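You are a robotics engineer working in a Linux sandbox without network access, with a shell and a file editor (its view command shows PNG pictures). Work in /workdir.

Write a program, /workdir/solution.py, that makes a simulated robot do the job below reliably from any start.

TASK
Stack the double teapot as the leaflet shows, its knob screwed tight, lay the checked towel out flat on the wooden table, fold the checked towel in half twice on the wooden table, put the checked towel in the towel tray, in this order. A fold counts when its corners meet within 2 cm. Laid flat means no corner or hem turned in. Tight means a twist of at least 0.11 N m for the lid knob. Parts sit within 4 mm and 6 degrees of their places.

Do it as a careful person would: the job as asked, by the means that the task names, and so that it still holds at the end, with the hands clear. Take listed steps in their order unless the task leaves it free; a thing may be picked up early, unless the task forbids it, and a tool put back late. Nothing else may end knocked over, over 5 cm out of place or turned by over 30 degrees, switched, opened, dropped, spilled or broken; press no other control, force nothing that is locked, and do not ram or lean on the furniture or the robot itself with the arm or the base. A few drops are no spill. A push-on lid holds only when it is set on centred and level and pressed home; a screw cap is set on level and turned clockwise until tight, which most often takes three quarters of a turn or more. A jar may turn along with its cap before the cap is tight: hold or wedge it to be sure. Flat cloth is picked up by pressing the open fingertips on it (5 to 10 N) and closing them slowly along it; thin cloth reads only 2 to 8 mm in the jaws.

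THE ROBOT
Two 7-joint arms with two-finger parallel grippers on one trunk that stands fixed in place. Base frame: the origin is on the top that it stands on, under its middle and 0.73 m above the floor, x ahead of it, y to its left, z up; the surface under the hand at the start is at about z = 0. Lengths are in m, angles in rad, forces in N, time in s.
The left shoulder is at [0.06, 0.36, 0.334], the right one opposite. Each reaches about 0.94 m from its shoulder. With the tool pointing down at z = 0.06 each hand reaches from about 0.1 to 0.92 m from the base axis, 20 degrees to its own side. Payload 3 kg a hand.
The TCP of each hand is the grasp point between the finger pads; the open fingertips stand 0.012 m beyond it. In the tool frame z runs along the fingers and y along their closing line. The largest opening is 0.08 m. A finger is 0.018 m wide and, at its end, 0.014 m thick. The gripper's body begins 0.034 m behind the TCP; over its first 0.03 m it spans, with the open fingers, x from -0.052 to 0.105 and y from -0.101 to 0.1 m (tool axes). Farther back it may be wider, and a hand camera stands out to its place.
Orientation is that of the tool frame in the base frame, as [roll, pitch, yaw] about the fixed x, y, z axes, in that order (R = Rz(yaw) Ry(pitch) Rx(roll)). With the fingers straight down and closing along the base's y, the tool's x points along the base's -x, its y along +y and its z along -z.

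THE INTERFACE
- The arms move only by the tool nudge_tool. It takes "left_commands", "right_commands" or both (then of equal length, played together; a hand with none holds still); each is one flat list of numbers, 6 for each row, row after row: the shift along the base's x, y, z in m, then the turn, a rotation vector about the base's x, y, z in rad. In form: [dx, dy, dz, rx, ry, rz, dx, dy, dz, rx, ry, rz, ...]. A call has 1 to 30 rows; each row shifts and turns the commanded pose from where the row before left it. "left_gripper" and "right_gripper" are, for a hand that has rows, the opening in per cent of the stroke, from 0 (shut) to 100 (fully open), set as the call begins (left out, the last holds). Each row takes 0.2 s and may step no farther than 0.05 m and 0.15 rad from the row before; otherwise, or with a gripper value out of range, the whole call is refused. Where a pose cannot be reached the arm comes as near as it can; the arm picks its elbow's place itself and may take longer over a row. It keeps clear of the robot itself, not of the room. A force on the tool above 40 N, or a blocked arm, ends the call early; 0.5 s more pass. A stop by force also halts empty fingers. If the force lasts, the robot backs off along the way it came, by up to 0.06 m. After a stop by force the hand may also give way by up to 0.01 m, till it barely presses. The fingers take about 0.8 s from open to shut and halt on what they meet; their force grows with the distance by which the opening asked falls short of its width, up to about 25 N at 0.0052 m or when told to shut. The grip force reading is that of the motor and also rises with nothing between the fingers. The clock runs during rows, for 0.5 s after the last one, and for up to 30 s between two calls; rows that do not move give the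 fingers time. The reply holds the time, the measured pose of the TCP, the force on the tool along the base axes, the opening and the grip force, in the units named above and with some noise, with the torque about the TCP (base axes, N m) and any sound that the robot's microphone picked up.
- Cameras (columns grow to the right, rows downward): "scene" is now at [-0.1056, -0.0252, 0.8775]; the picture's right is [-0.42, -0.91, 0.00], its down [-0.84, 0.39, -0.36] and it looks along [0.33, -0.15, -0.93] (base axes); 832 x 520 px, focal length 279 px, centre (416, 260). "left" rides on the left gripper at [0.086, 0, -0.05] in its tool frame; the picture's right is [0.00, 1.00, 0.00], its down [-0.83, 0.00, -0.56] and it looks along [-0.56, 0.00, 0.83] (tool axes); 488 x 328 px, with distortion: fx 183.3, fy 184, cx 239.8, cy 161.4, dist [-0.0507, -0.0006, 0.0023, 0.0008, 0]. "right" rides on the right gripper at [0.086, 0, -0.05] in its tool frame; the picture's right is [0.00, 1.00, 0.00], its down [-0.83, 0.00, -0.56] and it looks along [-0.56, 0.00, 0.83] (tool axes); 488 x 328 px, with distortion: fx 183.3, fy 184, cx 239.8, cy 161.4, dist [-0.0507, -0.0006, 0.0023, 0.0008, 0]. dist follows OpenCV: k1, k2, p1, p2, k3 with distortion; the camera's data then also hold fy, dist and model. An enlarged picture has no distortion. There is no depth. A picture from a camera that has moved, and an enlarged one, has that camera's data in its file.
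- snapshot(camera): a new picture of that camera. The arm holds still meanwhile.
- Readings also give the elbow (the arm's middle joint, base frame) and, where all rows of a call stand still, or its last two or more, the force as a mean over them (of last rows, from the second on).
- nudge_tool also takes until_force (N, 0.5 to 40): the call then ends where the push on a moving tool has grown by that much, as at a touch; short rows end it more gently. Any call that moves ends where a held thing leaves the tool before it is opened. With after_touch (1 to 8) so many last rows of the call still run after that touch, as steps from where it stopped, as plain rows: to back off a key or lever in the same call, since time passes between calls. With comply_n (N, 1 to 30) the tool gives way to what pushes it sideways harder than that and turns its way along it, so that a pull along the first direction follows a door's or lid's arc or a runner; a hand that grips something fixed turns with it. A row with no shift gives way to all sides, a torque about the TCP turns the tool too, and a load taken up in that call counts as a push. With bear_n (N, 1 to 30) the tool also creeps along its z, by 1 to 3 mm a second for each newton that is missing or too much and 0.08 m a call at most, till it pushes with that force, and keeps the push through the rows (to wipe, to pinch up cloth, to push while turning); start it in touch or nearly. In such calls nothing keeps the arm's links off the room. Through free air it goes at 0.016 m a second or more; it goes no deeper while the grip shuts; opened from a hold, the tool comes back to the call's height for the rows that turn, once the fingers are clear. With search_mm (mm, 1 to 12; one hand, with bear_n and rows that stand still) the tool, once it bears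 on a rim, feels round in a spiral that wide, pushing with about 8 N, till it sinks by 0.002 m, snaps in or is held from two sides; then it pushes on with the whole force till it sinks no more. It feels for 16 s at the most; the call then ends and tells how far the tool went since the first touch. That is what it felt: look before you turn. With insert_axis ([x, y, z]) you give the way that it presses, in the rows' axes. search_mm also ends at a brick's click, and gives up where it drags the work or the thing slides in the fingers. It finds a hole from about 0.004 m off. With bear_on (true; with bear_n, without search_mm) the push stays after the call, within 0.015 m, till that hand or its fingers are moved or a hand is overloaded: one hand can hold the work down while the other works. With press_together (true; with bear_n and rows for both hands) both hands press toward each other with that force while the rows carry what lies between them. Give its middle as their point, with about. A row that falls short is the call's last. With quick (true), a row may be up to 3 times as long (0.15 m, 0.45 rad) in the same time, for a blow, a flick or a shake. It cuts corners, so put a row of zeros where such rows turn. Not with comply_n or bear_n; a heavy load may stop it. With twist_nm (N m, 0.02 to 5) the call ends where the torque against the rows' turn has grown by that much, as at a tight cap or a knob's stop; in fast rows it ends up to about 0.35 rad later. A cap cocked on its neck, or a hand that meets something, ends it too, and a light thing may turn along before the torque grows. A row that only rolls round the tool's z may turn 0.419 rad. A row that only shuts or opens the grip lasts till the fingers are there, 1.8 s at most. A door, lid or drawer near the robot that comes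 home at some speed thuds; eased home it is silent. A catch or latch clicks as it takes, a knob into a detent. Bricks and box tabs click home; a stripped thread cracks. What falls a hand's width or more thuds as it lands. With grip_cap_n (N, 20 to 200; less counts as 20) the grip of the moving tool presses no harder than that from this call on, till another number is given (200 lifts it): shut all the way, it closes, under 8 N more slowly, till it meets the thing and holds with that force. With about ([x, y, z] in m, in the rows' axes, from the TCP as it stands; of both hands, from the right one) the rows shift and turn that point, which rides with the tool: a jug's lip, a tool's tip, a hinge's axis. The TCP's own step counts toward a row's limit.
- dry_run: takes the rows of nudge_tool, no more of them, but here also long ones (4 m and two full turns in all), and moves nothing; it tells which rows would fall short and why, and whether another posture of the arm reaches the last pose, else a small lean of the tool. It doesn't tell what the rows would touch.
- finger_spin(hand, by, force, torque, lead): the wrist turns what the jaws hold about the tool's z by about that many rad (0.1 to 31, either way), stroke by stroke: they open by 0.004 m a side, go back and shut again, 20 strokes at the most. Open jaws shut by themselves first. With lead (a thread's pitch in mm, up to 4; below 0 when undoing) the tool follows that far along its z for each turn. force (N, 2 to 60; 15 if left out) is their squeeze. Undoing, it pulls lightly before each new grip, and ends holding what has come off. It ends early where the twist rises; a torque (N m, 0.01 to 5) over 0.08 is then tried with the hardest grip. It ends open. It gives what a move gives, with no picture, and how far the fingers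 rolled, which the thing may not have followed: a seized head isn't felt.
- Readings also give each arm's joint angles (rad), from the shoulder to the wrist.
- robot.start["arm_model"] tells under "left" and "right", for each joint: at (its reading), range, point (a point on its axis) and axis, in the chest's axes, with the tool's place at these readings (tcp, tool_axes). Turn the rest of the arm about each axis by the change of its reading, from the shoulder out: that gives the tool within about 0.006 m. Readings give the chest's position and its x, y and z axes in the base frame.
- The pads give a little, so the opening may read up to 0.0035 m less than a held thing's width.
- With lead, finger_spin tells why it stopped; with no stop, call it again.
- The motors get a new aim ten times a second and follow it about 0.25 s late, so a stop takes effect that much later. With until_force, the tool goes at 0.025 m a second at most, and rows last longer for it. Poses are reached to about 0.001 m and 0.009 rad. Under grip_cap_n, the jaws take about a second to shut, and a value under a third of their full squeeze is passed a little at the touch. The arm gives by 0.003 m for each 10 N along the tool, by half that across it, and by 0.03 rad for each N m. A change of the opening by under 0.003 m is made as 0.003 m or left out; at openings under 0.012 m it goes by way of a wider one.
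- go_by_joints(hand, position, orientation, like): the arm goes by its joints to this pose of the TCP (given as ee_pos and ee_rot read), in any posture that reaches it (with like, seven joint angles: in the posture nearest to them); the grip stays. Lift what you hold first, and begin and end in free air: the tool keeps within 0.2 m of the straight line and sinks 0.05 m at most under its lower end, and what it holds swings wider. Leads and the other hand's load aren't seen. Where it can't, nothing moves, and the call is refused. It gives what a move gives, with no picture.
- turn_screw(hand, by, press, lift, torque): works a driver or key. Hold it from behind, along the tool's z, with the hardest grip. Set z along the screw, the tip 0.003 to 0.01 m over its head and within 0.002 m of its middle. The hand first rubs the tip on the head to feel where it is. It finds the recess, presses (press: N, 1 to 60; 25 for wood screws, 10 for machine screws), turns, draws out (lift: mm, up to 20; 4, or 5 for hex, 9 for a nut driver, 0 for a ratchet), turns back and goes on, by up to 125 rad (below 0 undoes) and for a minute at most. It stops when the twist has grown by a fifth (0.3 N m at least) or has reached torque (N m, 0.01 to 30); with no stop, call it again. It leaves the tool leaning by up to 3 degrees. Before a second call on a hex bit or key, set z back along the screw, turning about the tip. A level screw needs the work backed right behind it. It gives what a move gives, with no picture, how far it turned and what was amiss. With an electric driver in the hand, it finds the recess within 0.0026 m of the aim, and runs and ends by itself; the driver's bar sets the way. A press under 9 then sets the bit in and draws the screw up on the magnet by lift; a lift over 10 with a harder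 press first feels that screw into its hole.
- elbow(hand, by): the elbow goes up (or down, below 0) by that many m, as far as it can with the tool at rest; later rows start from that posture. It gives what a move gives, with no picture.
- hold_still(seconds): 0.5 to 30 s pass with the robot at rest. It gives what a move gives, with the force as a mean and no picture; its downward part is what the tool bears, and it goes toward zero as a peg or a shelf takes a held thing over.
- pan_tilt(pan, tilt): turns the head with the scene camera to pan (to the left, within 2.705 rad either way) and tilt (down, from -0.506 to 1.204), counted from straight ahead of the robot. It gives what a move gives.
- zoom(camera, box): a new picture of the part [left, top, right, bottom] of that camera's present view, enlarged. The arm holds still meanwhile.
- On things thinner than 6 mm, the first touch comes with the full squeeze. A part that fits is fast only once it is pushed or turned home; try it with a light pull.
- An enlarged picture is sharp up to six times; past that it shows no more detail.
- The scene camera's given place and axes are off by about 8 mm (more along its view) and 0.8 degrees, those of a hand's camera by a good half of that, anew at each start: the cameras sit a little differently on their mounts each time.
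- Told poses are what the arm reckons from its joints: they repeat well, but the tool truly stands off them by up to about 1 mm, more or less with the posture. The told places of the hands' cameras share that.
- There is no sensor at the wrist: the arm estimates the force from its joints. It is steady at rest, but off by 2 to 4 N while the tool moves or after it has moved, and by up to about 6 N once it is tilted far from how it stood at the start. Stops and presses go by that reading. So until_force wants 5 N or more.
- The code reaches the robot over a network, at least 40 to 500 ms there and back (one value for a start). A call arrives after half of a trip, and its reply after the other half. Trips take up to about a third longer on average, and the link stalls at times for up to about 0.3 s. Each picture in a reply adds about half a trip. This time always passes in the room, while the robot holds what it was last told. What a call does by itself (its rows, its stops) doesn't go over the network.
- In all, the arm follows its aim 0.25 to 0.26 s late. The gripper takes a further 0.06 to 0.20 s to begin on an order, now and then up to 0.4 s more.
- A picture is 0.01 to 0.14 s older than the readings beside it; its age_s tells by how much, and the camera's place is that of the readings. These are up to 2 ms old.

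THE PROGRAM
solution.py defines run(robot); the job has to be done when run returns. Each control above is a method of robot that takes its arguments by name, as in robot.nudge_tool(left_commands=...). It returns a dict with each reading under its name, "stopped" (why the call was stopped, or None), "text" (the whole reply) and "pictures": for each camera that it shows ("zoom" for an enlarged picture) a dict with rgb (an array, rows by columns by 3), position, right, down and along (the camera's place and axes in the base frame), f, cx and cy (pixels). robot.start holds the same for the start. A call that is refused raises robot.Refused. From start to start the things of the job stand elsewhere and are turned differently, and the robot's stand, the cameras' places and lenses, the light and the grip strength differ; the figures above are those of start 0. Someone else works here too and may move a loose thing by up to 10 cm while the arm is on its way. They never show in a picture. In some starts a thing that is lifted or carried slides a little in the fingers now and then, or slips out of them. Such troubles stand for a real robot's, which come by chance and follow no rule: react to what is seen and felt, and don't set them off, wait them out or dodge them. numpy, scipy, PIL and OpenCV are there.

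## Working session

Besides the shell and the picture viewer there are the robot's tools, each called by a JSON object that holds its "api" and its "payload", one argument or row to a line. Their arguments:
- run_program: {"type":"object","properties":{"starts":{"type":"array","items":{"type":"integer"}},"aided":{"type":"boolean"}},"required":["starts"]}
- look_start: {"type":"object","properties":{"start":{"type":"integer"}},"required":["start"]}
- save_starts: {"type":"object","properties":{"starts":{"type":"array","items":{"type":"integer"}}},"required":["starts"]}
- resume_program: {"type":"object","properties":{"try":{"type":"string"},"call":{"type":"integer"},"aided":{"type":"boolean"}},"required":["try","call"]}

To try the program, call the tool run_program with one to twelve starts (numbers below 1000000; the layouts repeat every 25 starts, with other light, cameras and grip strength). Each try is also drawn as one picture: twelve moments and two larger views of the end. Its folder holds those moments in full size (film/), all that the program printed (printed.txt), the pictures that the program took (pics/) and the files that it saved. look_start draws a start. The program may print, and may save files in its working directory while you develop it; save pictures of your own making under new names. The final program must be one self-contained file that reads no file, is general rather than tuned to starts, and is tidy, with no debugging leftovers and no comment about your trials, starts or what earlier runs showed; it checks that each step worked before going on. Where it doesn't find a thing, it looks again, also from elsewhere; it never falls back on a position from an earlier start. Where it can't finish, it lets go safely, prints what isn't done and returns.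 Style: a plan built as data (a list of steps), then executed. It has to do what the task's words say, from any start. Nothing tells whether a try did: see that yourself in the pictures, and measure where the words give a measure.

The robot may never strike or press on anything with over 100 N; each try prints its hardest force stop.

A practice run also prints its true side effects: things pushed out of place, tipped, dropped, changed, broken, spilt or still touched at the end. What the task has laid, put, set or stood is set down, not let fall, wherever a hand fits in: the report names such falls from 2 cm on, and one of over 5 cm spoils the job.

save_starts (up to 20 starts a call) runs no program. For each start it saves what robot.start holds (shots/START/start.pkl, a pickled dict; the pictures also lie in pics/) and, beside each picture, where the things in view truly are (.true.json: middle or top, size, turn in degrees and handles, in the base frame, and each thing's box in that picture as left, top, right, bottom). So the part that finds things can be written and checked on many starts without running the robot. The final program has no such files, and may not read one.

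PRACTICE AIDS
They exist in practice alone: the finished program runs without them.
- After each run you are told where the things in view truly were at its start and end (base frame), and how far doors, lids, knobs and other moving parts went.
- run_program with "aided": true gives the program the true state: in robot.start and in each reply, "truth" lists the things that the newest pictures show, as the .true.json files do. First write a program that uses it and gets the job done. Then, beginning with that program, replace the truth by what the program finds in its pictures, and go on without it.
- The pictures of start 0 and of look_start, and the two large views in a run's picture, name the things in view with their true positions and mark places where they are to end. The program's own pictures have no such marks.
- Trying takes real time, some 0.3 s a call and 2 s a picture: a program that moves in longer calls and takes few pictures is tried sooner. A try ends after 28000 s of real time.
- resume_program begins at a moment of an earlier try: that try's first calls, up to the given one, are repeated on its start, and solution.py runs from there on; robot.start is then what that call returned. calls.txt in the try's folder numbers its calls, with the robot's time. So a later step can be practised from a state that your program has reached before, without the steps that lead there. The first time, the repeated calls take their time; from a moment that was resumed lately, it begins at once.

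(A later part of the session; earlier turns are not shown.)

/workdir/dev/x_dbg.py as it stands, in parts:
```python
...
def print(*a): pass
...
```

View /workdir/pics/m1.png

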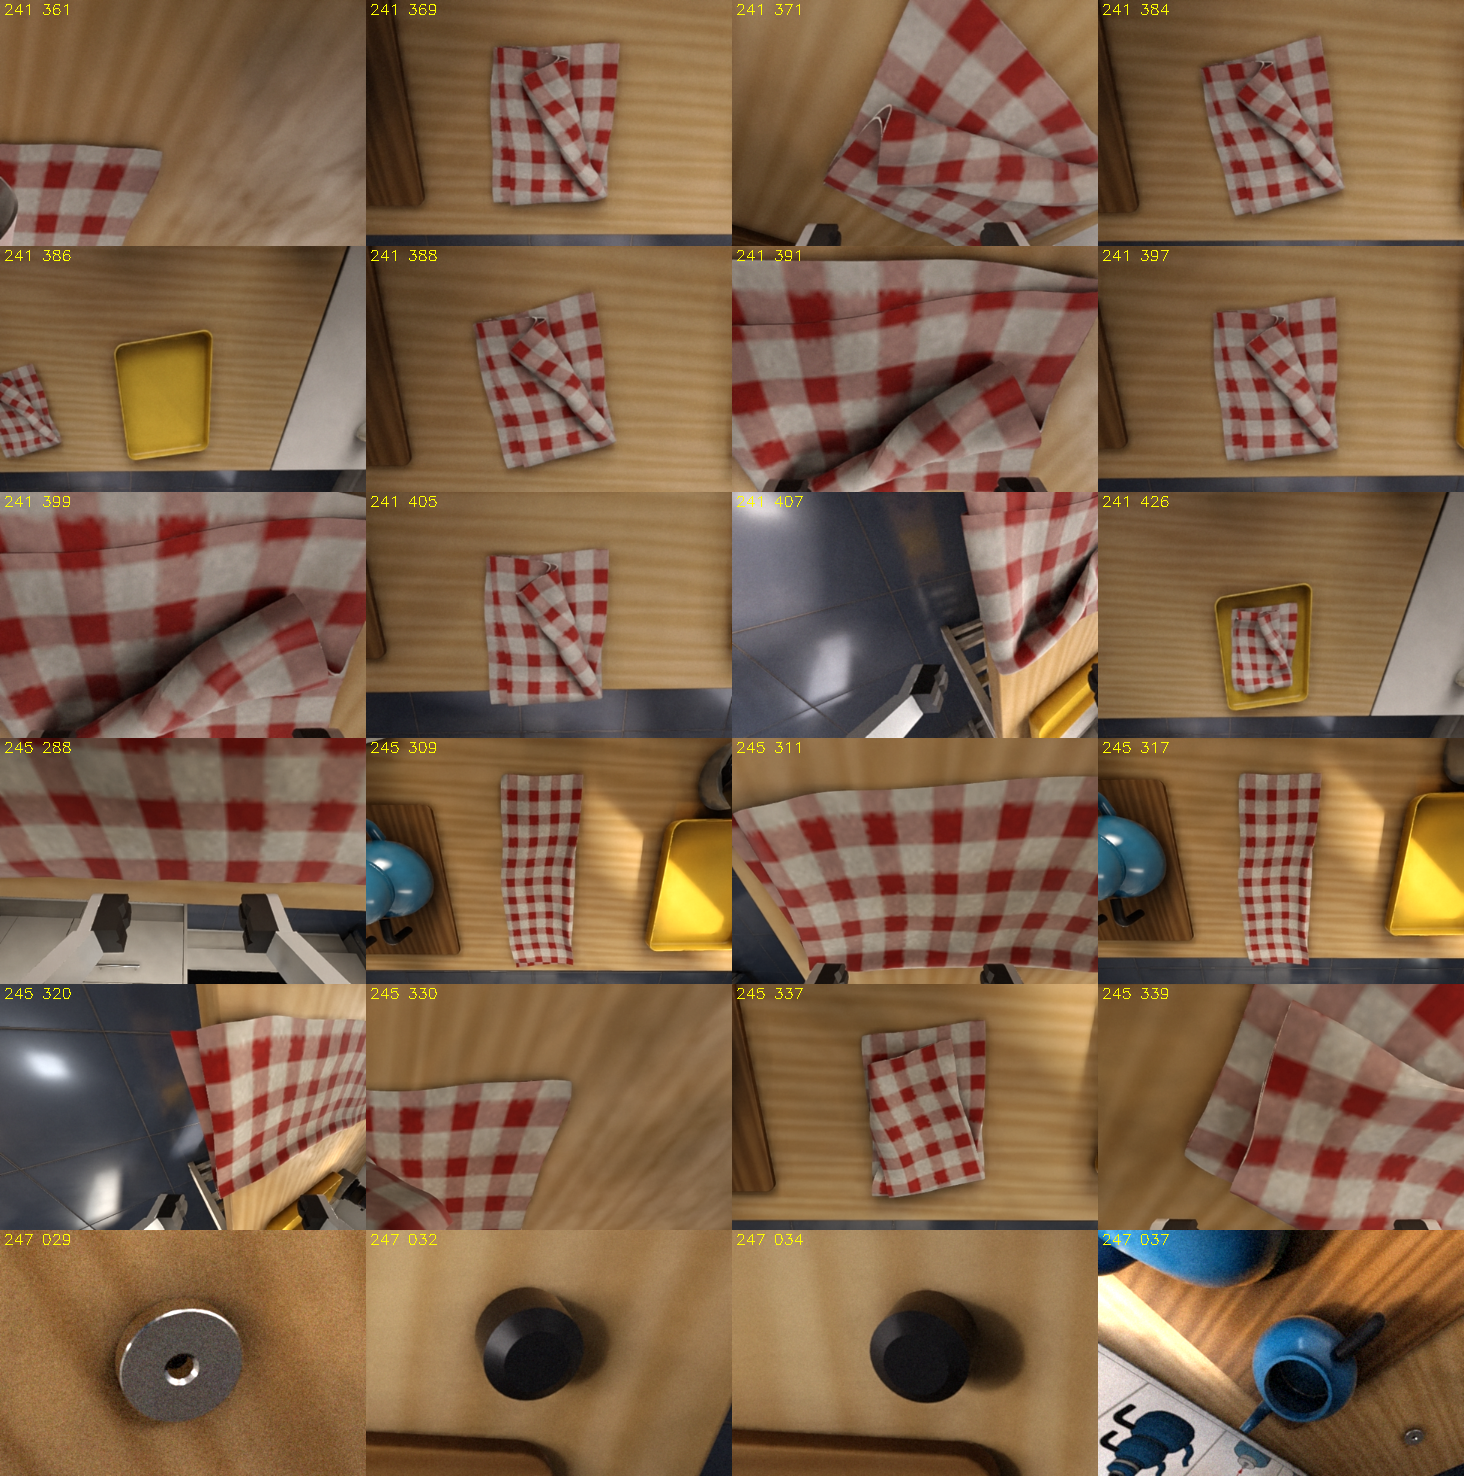

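```bash
cd /workdir; ls; cat src/m_towel.py
```

```text
__pycache__
dev
joints.txt
lg
log.txt
mk
mx
pics
runs
s2
s3
shots
sm
solution.py
src
start0
tab.txt
# ---------------------------------------------------------------- the towel

HEM_INSETS = 0.016, 0.024
WING = 0.071
# The cloth creases most surely on its middle line when the fingers close this far to the right of it.
CREASE_ASIDE = 0.0022
Form = namedtuple("Form", "name width depth slack bluntness")
SPREAD = Form("lying flat", SHORT, LONG, 0.016, 0.016)
HALVED = Form("neatly folded once", SHORT / 2, LONG + 0.004, 0.032, 0.03)
QUARTERED = Form("neatly folded twice", 0.15, 0.2, 0.04, 0.03)


def lane_ends(scene):
    """How far along the table the free lane between the tray and the teapot begins and ends."""
    along = scene.table.along
    last = scene.things[KETTLE].p @ along - KETTLE.radius
    return last - 0.41 if scene.tray is None else (carry(scene.tray, TRAY_RIM) @ along).max(), last


def lane(scene):
    first, last = lane_ends(scene)
    return min((first + last - 0.011) / 2, last - 0.216)


def in_lane(scene, back, height):
    """The point of the lane that is so far back from the table's edge."""
    return lane(scene) * scene.table.along + (scene.table.edge - back) * scene.table.out + UP * height


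def look_at_towel(scene, reach=0.25):
    scene.outline = see_towel(scene, reach)
    return scene.outline.quadrangle(scene.table.along)


def lies(scene, form):
    """Whether the towel, as last seen, has this form."""
    corners = scene.outline.quadrangle(scene.table.along)
    sides, wanted = sides_of(corners), np.array([form.width, form.depth] * 2)
    errors = sides / np.clip(np.median(sides / wanted), 0.99, 1.03) - wanted
    return (-form.slack < errors.min() and errors.max() < 2 * form.slack
            and scene.outline.misfit(corners) < 0.03 and max(map(scene.outline.blunt, corners)) < form.bluntness)


def expect(scene, form):
    """The corners of the towel, which an earlier step should have given this form."""
    if scene.outline is None:
        look_at_towel(scene)
    if not lies(scene, form):
        raise Undone("the towel is not " + form.name)
    return scene.outline.quadrangle(scene.table.along)


def confirm(scene, form):
    corners = look_at_towel(scene, 0.07 + form.depth * 0.45)
    if not lies(scene, form):
        raise Trouble("the towel is not " + form.name)
    return corners


def hem_axes(ends, side):
    """At the hem's left (0) or right (1) corner: the direction out along the hem, and that into the towel."""
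    return level(ends[side] - ends[1 - side]), np.cross(level(ends[1] - ends[0]), UP)


def hem_grip(scene, side, ends, points, askew=(0, 15, -15, 30, 45)):
    """A grip across the hem near one of its corners, or None if that side's hand cannot work there."""
    outward, inward = hem_axes(ends, side)
    options = (grip_at(ends[side] + 0.015 * inward - HEM_INSETS[side] * outward, turned(rad(angle) * (1 - 2 * side)) @ outward, rad(lean))
               for angle in askew for lean in (0, 8)[:side + 1])
    return next((grip for grip in options if workable(scene, scene.arms[side], grip, points)), None)


def shift_hem(scene, ends, points):
    """Swings the hem by its left corner and draws it along, till both hands can take it; gives the corners' new places."""
    outward, inward = hem_axes(ends, 0)
    presses = [grip_at(ends[0] + 0.045 * inward - 0.03 * outward, camera) for camera in (outward, -outward)]
    for angle, pull in sorted(itertools.product(rad(np.arange(-20, 81, 5)), np.arange(0, 0.16, 0.02)), key=lambda move: 0.3 * abs(move[0]) + move[1]):
        def moved(pose, length):
            return Pose(ends[1] + (pose.p + length * outward - ends[1]) @ turned(angle).T, turned(angle) @ pose.R)

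        places = [moved(Pose(ends, np.eye(3)), pull - spare).p for spare in (0, 0.02)]
        if places[0][0] @ scene.table.out < scene.table.edge - 0.015 and all(
                hem_grip(scene, side, place, points, (0, 15)) for place in places for side in (0, 1)):
            for press in presses:
                path = [press, moved(press, 0), moved(press, pull)]
                if all(workable(scene, scene.right, pose, points) for pose in path):
                    slide(scene, path)
                    return places[0]
    raise Trouble("the towel's hem is out of reach")


def take_hem(scene):
    """Takes a short side of the towel by its corners."""
    table, outline, points = scene.table, scene.outline, scene.obstacles()
    hems = [outline.quadrangle(table.along)[[3, 2]]] if outline.area > 0.9 * LONG * SHORT else []
    hems += sorted(outline.hems(), key=lambda ends: (ends[1] - ends[0]) @ table.out)
    hems = [ends for ends in hems if level(ends[1] - ends[0]) @ (table.along - table.out) > 0.4]
    if not hems:
        raise Trouble("no short side of the towel lies open")
    ends = hems[0]
    for _ in range(4):
        grips = [hem_grip(scene, side, ends, points) for side in (0, 1)]
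        if None not in grips:
            approach(scene, dict(zip(scene.arms, grips)))
            return pinch(scene, dict(zip(scene.arms, grips)))
        ends = shift_hem(scene, ends, points)
        look_at_towel(scene)
        ends = np.array([scene.outline.corner_near(end) for end in ends])
    raise Trouble("the towel's hem is out of reach")


def lay_flat(scene):
    """Hangs the towel from a short side, lays it out toward the table's edge and pats down what the fingers have creased."""
    table, arms = scene.table, scene.arms
    if scene.towel is None:
        scene.towel = in_lane(scene, 0.2, 0)
    look_at_towel(scene)
    if lies(scene, SPREAD):
        return
    take_hem(scene)
    hold = Hold(scene, arms, slack=0.002)
    halfway = unit(hold.way + table.out)
    aside = (HEM_INSETS[0] - HEM_INSETS[1]) / 2 * table.along
    hold.move((in_lane(scene, 0.13, 0.2) + aside, halfway), (in_lane(scene, 0.06, 0.41) + aside, table.out, 10), speed=0.15)
    end = in_lane(scene, 0.063, 0.019) + aside
    last = [(at_height(end - 0.005 * table.out, 0.05), table.out, -15), (end, table.out, -15)]
    hold.drape(*(touch_down(end, table.out, LONG - 0.015, drag, lean) + last for drag in (0.015, 0, -0.015) for lean in (35, 45, 55, 65)), speed=0.12)
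    let_lie(scene, arms, PINCH, table.out)
    smooth(scene, hold, [(at_height(end + ahead * table.out, TIPS + up), table.out) for ahead, up in ((0, 0.035), (0.005, 0.003), (0.025, 0.003))])
    scene.towel = in_lane(scene, 0.22, 0)
    confirm(scene, SPREAD)


def square_up(scene):
    """Stretches the flat towel along the diagonal that hanging shortens, so that its corners will meet in the fold."""
    corners = expect(scene, SPREAD)
    way = level(corners[2] - corners[0])
    stretch = np.clip(0.02 + (norm(corners[3] - corners[1]) - norm(corners[2] - corners[0])) / 2, 0, 0.03)
    grips = {scene.left: grip_at(corners[0] + 0.075 * way, way), scene.right: grip_at(corners[2] - 0.075 * way, -way)}
    approach(scene, grips, 0)
    for arm, grip in grips.items():
        press_on(arm, grip)
    with contextlib.suppress(Trouble):
        scene.rig.play({arm: [np.r_[side * way * stretch / 12 - UP * 0.0001, 0, 0, 0]] * 6 for arm, side in zip(scene.arms, (-1, 1))})
    lift(scene, scene.arms)
    confirm(scene, SPREAD)


def crease_end(outline, hem, inward):
    """About where the towel's long middle line is, just inside one of its short hems."""
    middle = outline.flanks(hem + 0.045 * inward, inward).mean(0)
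    return outline.flanks(middle, np.cross(inward, UP))[0] + 0.017 * inward


def pinch_middle_line(scene, corners):
    """Pinches both ends of the towel's long middle line, following the stripes to them; gives the way from one to the other."""
    outline, hems = scene.outline, (corners[:2].mean(0), corners[2:].mean(0))
    axis = level(hems[1] - hems[0])
    across = np.cross(axis, UP)
    middle = sum(stripe_phase(outline.view, outline.flanks(point, axis).mean(0), across) for point in np.linspace(*hems, 21)[3:-3])

    def aimed(view, point):
        return point + (CREASE_ASIDE - STRIPES * np.angle(stripe_phase(view, point, across) / middle) / (2 * np.pi)) * across

    near, far = (aimed(outline.view, crease_end(outline, hem, way * axis)) for hem, way in zip(hems, (1, -1)))
    axis = level(far - near)
    grips = {scene.right: grip_at(far, -axis), scene.left: grip_at(near, axis)}
    approach(scene, grips)
    grips[scene.right] = grip_at(aimed(look(scene.right, ball(far, 0.06)), far), -axis)
    scene.right.go(shifted(grips[scene.right], UP * 0.025))
    # A miss drags the cloth aside, so the next, harder pinch needs a fresh aim.
    pinch(scene, grips, [next(scene.crease_depths, PINCH_DEPTHS[-1])])
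    return far - near


def fold_once(scene):
    """Lifts the flat towel at two points of its long middle line and lays it down doubled, its crease toward the tray."""
    table, arms = scene.table, scene.arms
    crease = pinch_middle_line(scene, expect(scene, SPREAD))
    hold = Hold(scene, arms, np.cross(UP, level(crease)))
    hold.move((at_height(hold.middle + 0.03 * table.out, 0.17), hold.way), speed=0.1)

    def stops(angle, back, lean):
        way = turned(rad(angle)) @ -table.along
        end = in_lane(scene, back + norm(crease) / 2, 0.018) + (0.05 + 0.001 * abs(angle)) * way
        return touch_down(end, way, SHORT / 2, 0.04, lean) + [(end - back * way + up * UP, way, 20) for back, up in ((0.03, 0.027), (0.02, 0), (0, 0))]

    end, way, lean = hold.drape(*(stops(*choice) for choice in itertools.product((0, 10, -10, 20), (0.04, 0.015), (20, 30, 40))))[-1]
    persist(scene.rig.play, {arm: [np.r_[UP * 0.002, 0, 0, 0]] * 4 for arm in arms}, gap=0.04)
    scene.rig.follow(hold.paths([(end + 0.05 * UP, way, lean), (end + 0.1 * UP, way, lean)]), speed=0.12)
    scene.towel = in_lane(scene, 0.21, 0)
    confirm(scene, HALVED)


def jut_out(scene, form, layers):
    """Slides the folded towel till its far side is just over the table's edge; gives that side's right and left end."""
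    table, out, corners = scene.table, scene.table.out, expect(scene, form)
    for _ in range(5):
        middle, outward = corners.mean(0), level(corners[2] + corners[3] - corners[0] - corners[1])
        far = scene.outline.flanks(middle, np.cross(UP, outward))[0]
        ready = far @ out < table.edge and angle_between(outward, out) < rad(5)
        aside = np.clip(far @ table.along - lane(scene), -0.02, 0.02) * table.along
        goal = Pose(in_lane(scene, -OVERHANG if ready else 0.03, 0) + aside, swing(outward, out))
        lead = 0.11 if ready or far @ out < goal.p @ out else form.depth - 0.09
        press = grip_at(far - lead * outward, np.cross(outward, UP))
        slide(scene, [press, compose(goal, shifted(press, -far))], STROKE, layers)
        scene.towel = expected = carry(goal, middle - far)
        corners = look_at_towel(scene, 0.07 + form.depth * 0.45)
        if ready and norm(corners.mean(0) - expected) < 0.02:
            return scene.outline.flanks(goal.p - 0.04 * out, out) + 0.04 * out
    raise Trouble("the towel does not lie at the table's edge")


def fold_twice(scene):
    """Takes the doubled towel's far end at the table's edge and lays it over on the near end."""
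    arm, out, along = scene.right, scene.table.out, scene.table.along
    ends = jut_out(scene, HALVED, 2)
    tips = take_overhang(scene, ends[0] - WING * along, 2)
    tow(arm, *((at_height(tips - back * out, height), out, lean)
               for back, height, lean in ((-0.005, 0.08, 30), (-0.005, 0.2, 10), (0.06, 0.165, 0), (0.12, 0.125, -4))))
    corner = corner_in_view(scene, tips + WING * along - 0.24 * out, along - out)
    end = at_height(corner + 0.036 * out - (WING - 0.006) * along, 0.014)
    tow(arm, (end + 0.042 * out + 0.046 * UP, out, -8))
    tow(arm, (end + 0.012 * out + 0.016 * UP, out, -8), (end, out, -8), speed=0.04)
    let_fall_forward(scene, -out)
    scene.towel = at_height(end + 0.08 * out, 0)
    confirm(scene, QUARTERED)


def look_at_tray(scene, along=0.12, out=0.03):
    table = scene.table
    expected = in_lane(scene, 0.2, 0) - 0.31 * table.along if scene.tray is None else scene.tray.p
    park_left(scene)
    go_over(scene, expected + along * table.along + out * table.out, 0.42)
    return look_at_patch(scene, expected, 0.26, 0.26)


def find_the_tray(scene):
    """Measures the tray's place from above."""
    for along, out in ((0.12, 0.03), (0.2, 0.06), (0.2, -0.08)):
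        tray = find_tray([look_at_tray(scene, along, out)])
        if tray is not None:
            scene.tray = tray
            return
    raise Trouble("the tray is not in view")


def way_into_tray(scene):
    """The stops by which the right hand can lay the hanging packet lengthwise in the tray."""
    axis = scene.tray.R[:, 1] * np.sign(scene.tray.R[:, 1] @ scene.table.out)
    for aside, ahead in itertools.product((-0.005, 0.008, 0.02, 0.03), (0, -0.015, 0.015)):
        end = at_height(scene.tray.p + (0.07 + ahead) * axis + aside * np.cross(axis, UP), 0)
        stops = [(end - back * axis + height * UP, axis, lean)
                 for back, height, lean in ((0.175, 0.235, 10), (0.175, 0.195, 15), (0.14, 0.145, 20), (0.03, 0.05, 25), (0, 0.02, 25))]
        if scene.rig.allows({scene.right: [towing(*stop) for stop in stops]}):
            return stops
    raise Trouble("the arm has no room over the tray")


def turn_about(scene):
    """Turns the folded towel's hems to the table's edge, with one fingertip pinning its corners together."""
    arm, corners = scene.right, expect(scene, QUARTERED)
    middle, outward = corners.mean(0), level(corners[2] + corners[3] - corners[0] - corners[1])
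    pin = corners[1] + 0.02 * (outward + np.cross(UP, outward))
    toward, goal, paths = level(middle - pin), in_lane(scene, 0.15, 0), []
    for side in (1, -1):
        press = grip_at(pin + STROKE / 2 * toward, side * np.cross(toward, UP))
        angle = rad(187) + wrap(scene.table.facing - bearing(outward))
        paths.append([compose(Pose(middle + u * (goal - middle), turned(u * angle)), shifted(press, -middle)) for u in np.linspace(0, 1, 7)])
    slide(scene, min(paths, key=lambda path: max(abs(arm.roll(pose)) for pose in path)), STROKE, 4)
    scene.towel = goal
    confirm(scene, QUARTERED)


def beyond_tray(scene, points):
    """How far the farthest of the points is outside the tray's rim."""
    return (np.abs(carry(inverse(scene.tray), points)[..., :2]) - TRAY_HALF).max()


def check_in_tray(scene):
    if beyond_tray(scene, scene.outline.points) > 0.025:
        raise Trouble("the towel is not wholly in the tray")


def put_in_tray(scene):
    """Takes the folded towel by all its hems, close to the corners, and lays it in the tray."""
    arm, out = scene.right, scene.table.out
    find_the_tray(scene)
    look_at_towel(scene, 0.16)
    if beyond_tray(scene, scene.outline.middle) < 0.02:
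        return check_in_tray(scene)
    ends = jut_out(scene, QUARTERED, 4)
    tips = take_overhang(scene, ends[1] + 0.06 * unit(ends[0] - ends[1]), 4)
    tow(arm, (at_height(tips - 0.02 * out, 0.1), out, 25), (at_height(tips - 0.08 * out, 0.235), out, 10))
    stops = way_into_tray(scene)
    tow(arm, stops[0])
    tow(arm, *stops[1:], speed=0.05)
    let_fall_forward(scene, stops[-1][1])
    scene.towel = scene.tray.p
    scene.outline = Outline(scene.table, look_at_tray(scene), scene.tray.p, 0.2)
    check_in_tray(scene)
```

```bash
cd /workdir; cmp solution.py dev/sol_192.py && echo "same as last tested"; python3 -c "import ast; ast.parse(open('solution.py').read()); print('parses')"; grep -nE "truth|open\(|pickle|imwrite|np\.load|np\.save" solution.py | head
```

```text
same as last tested
parses
```

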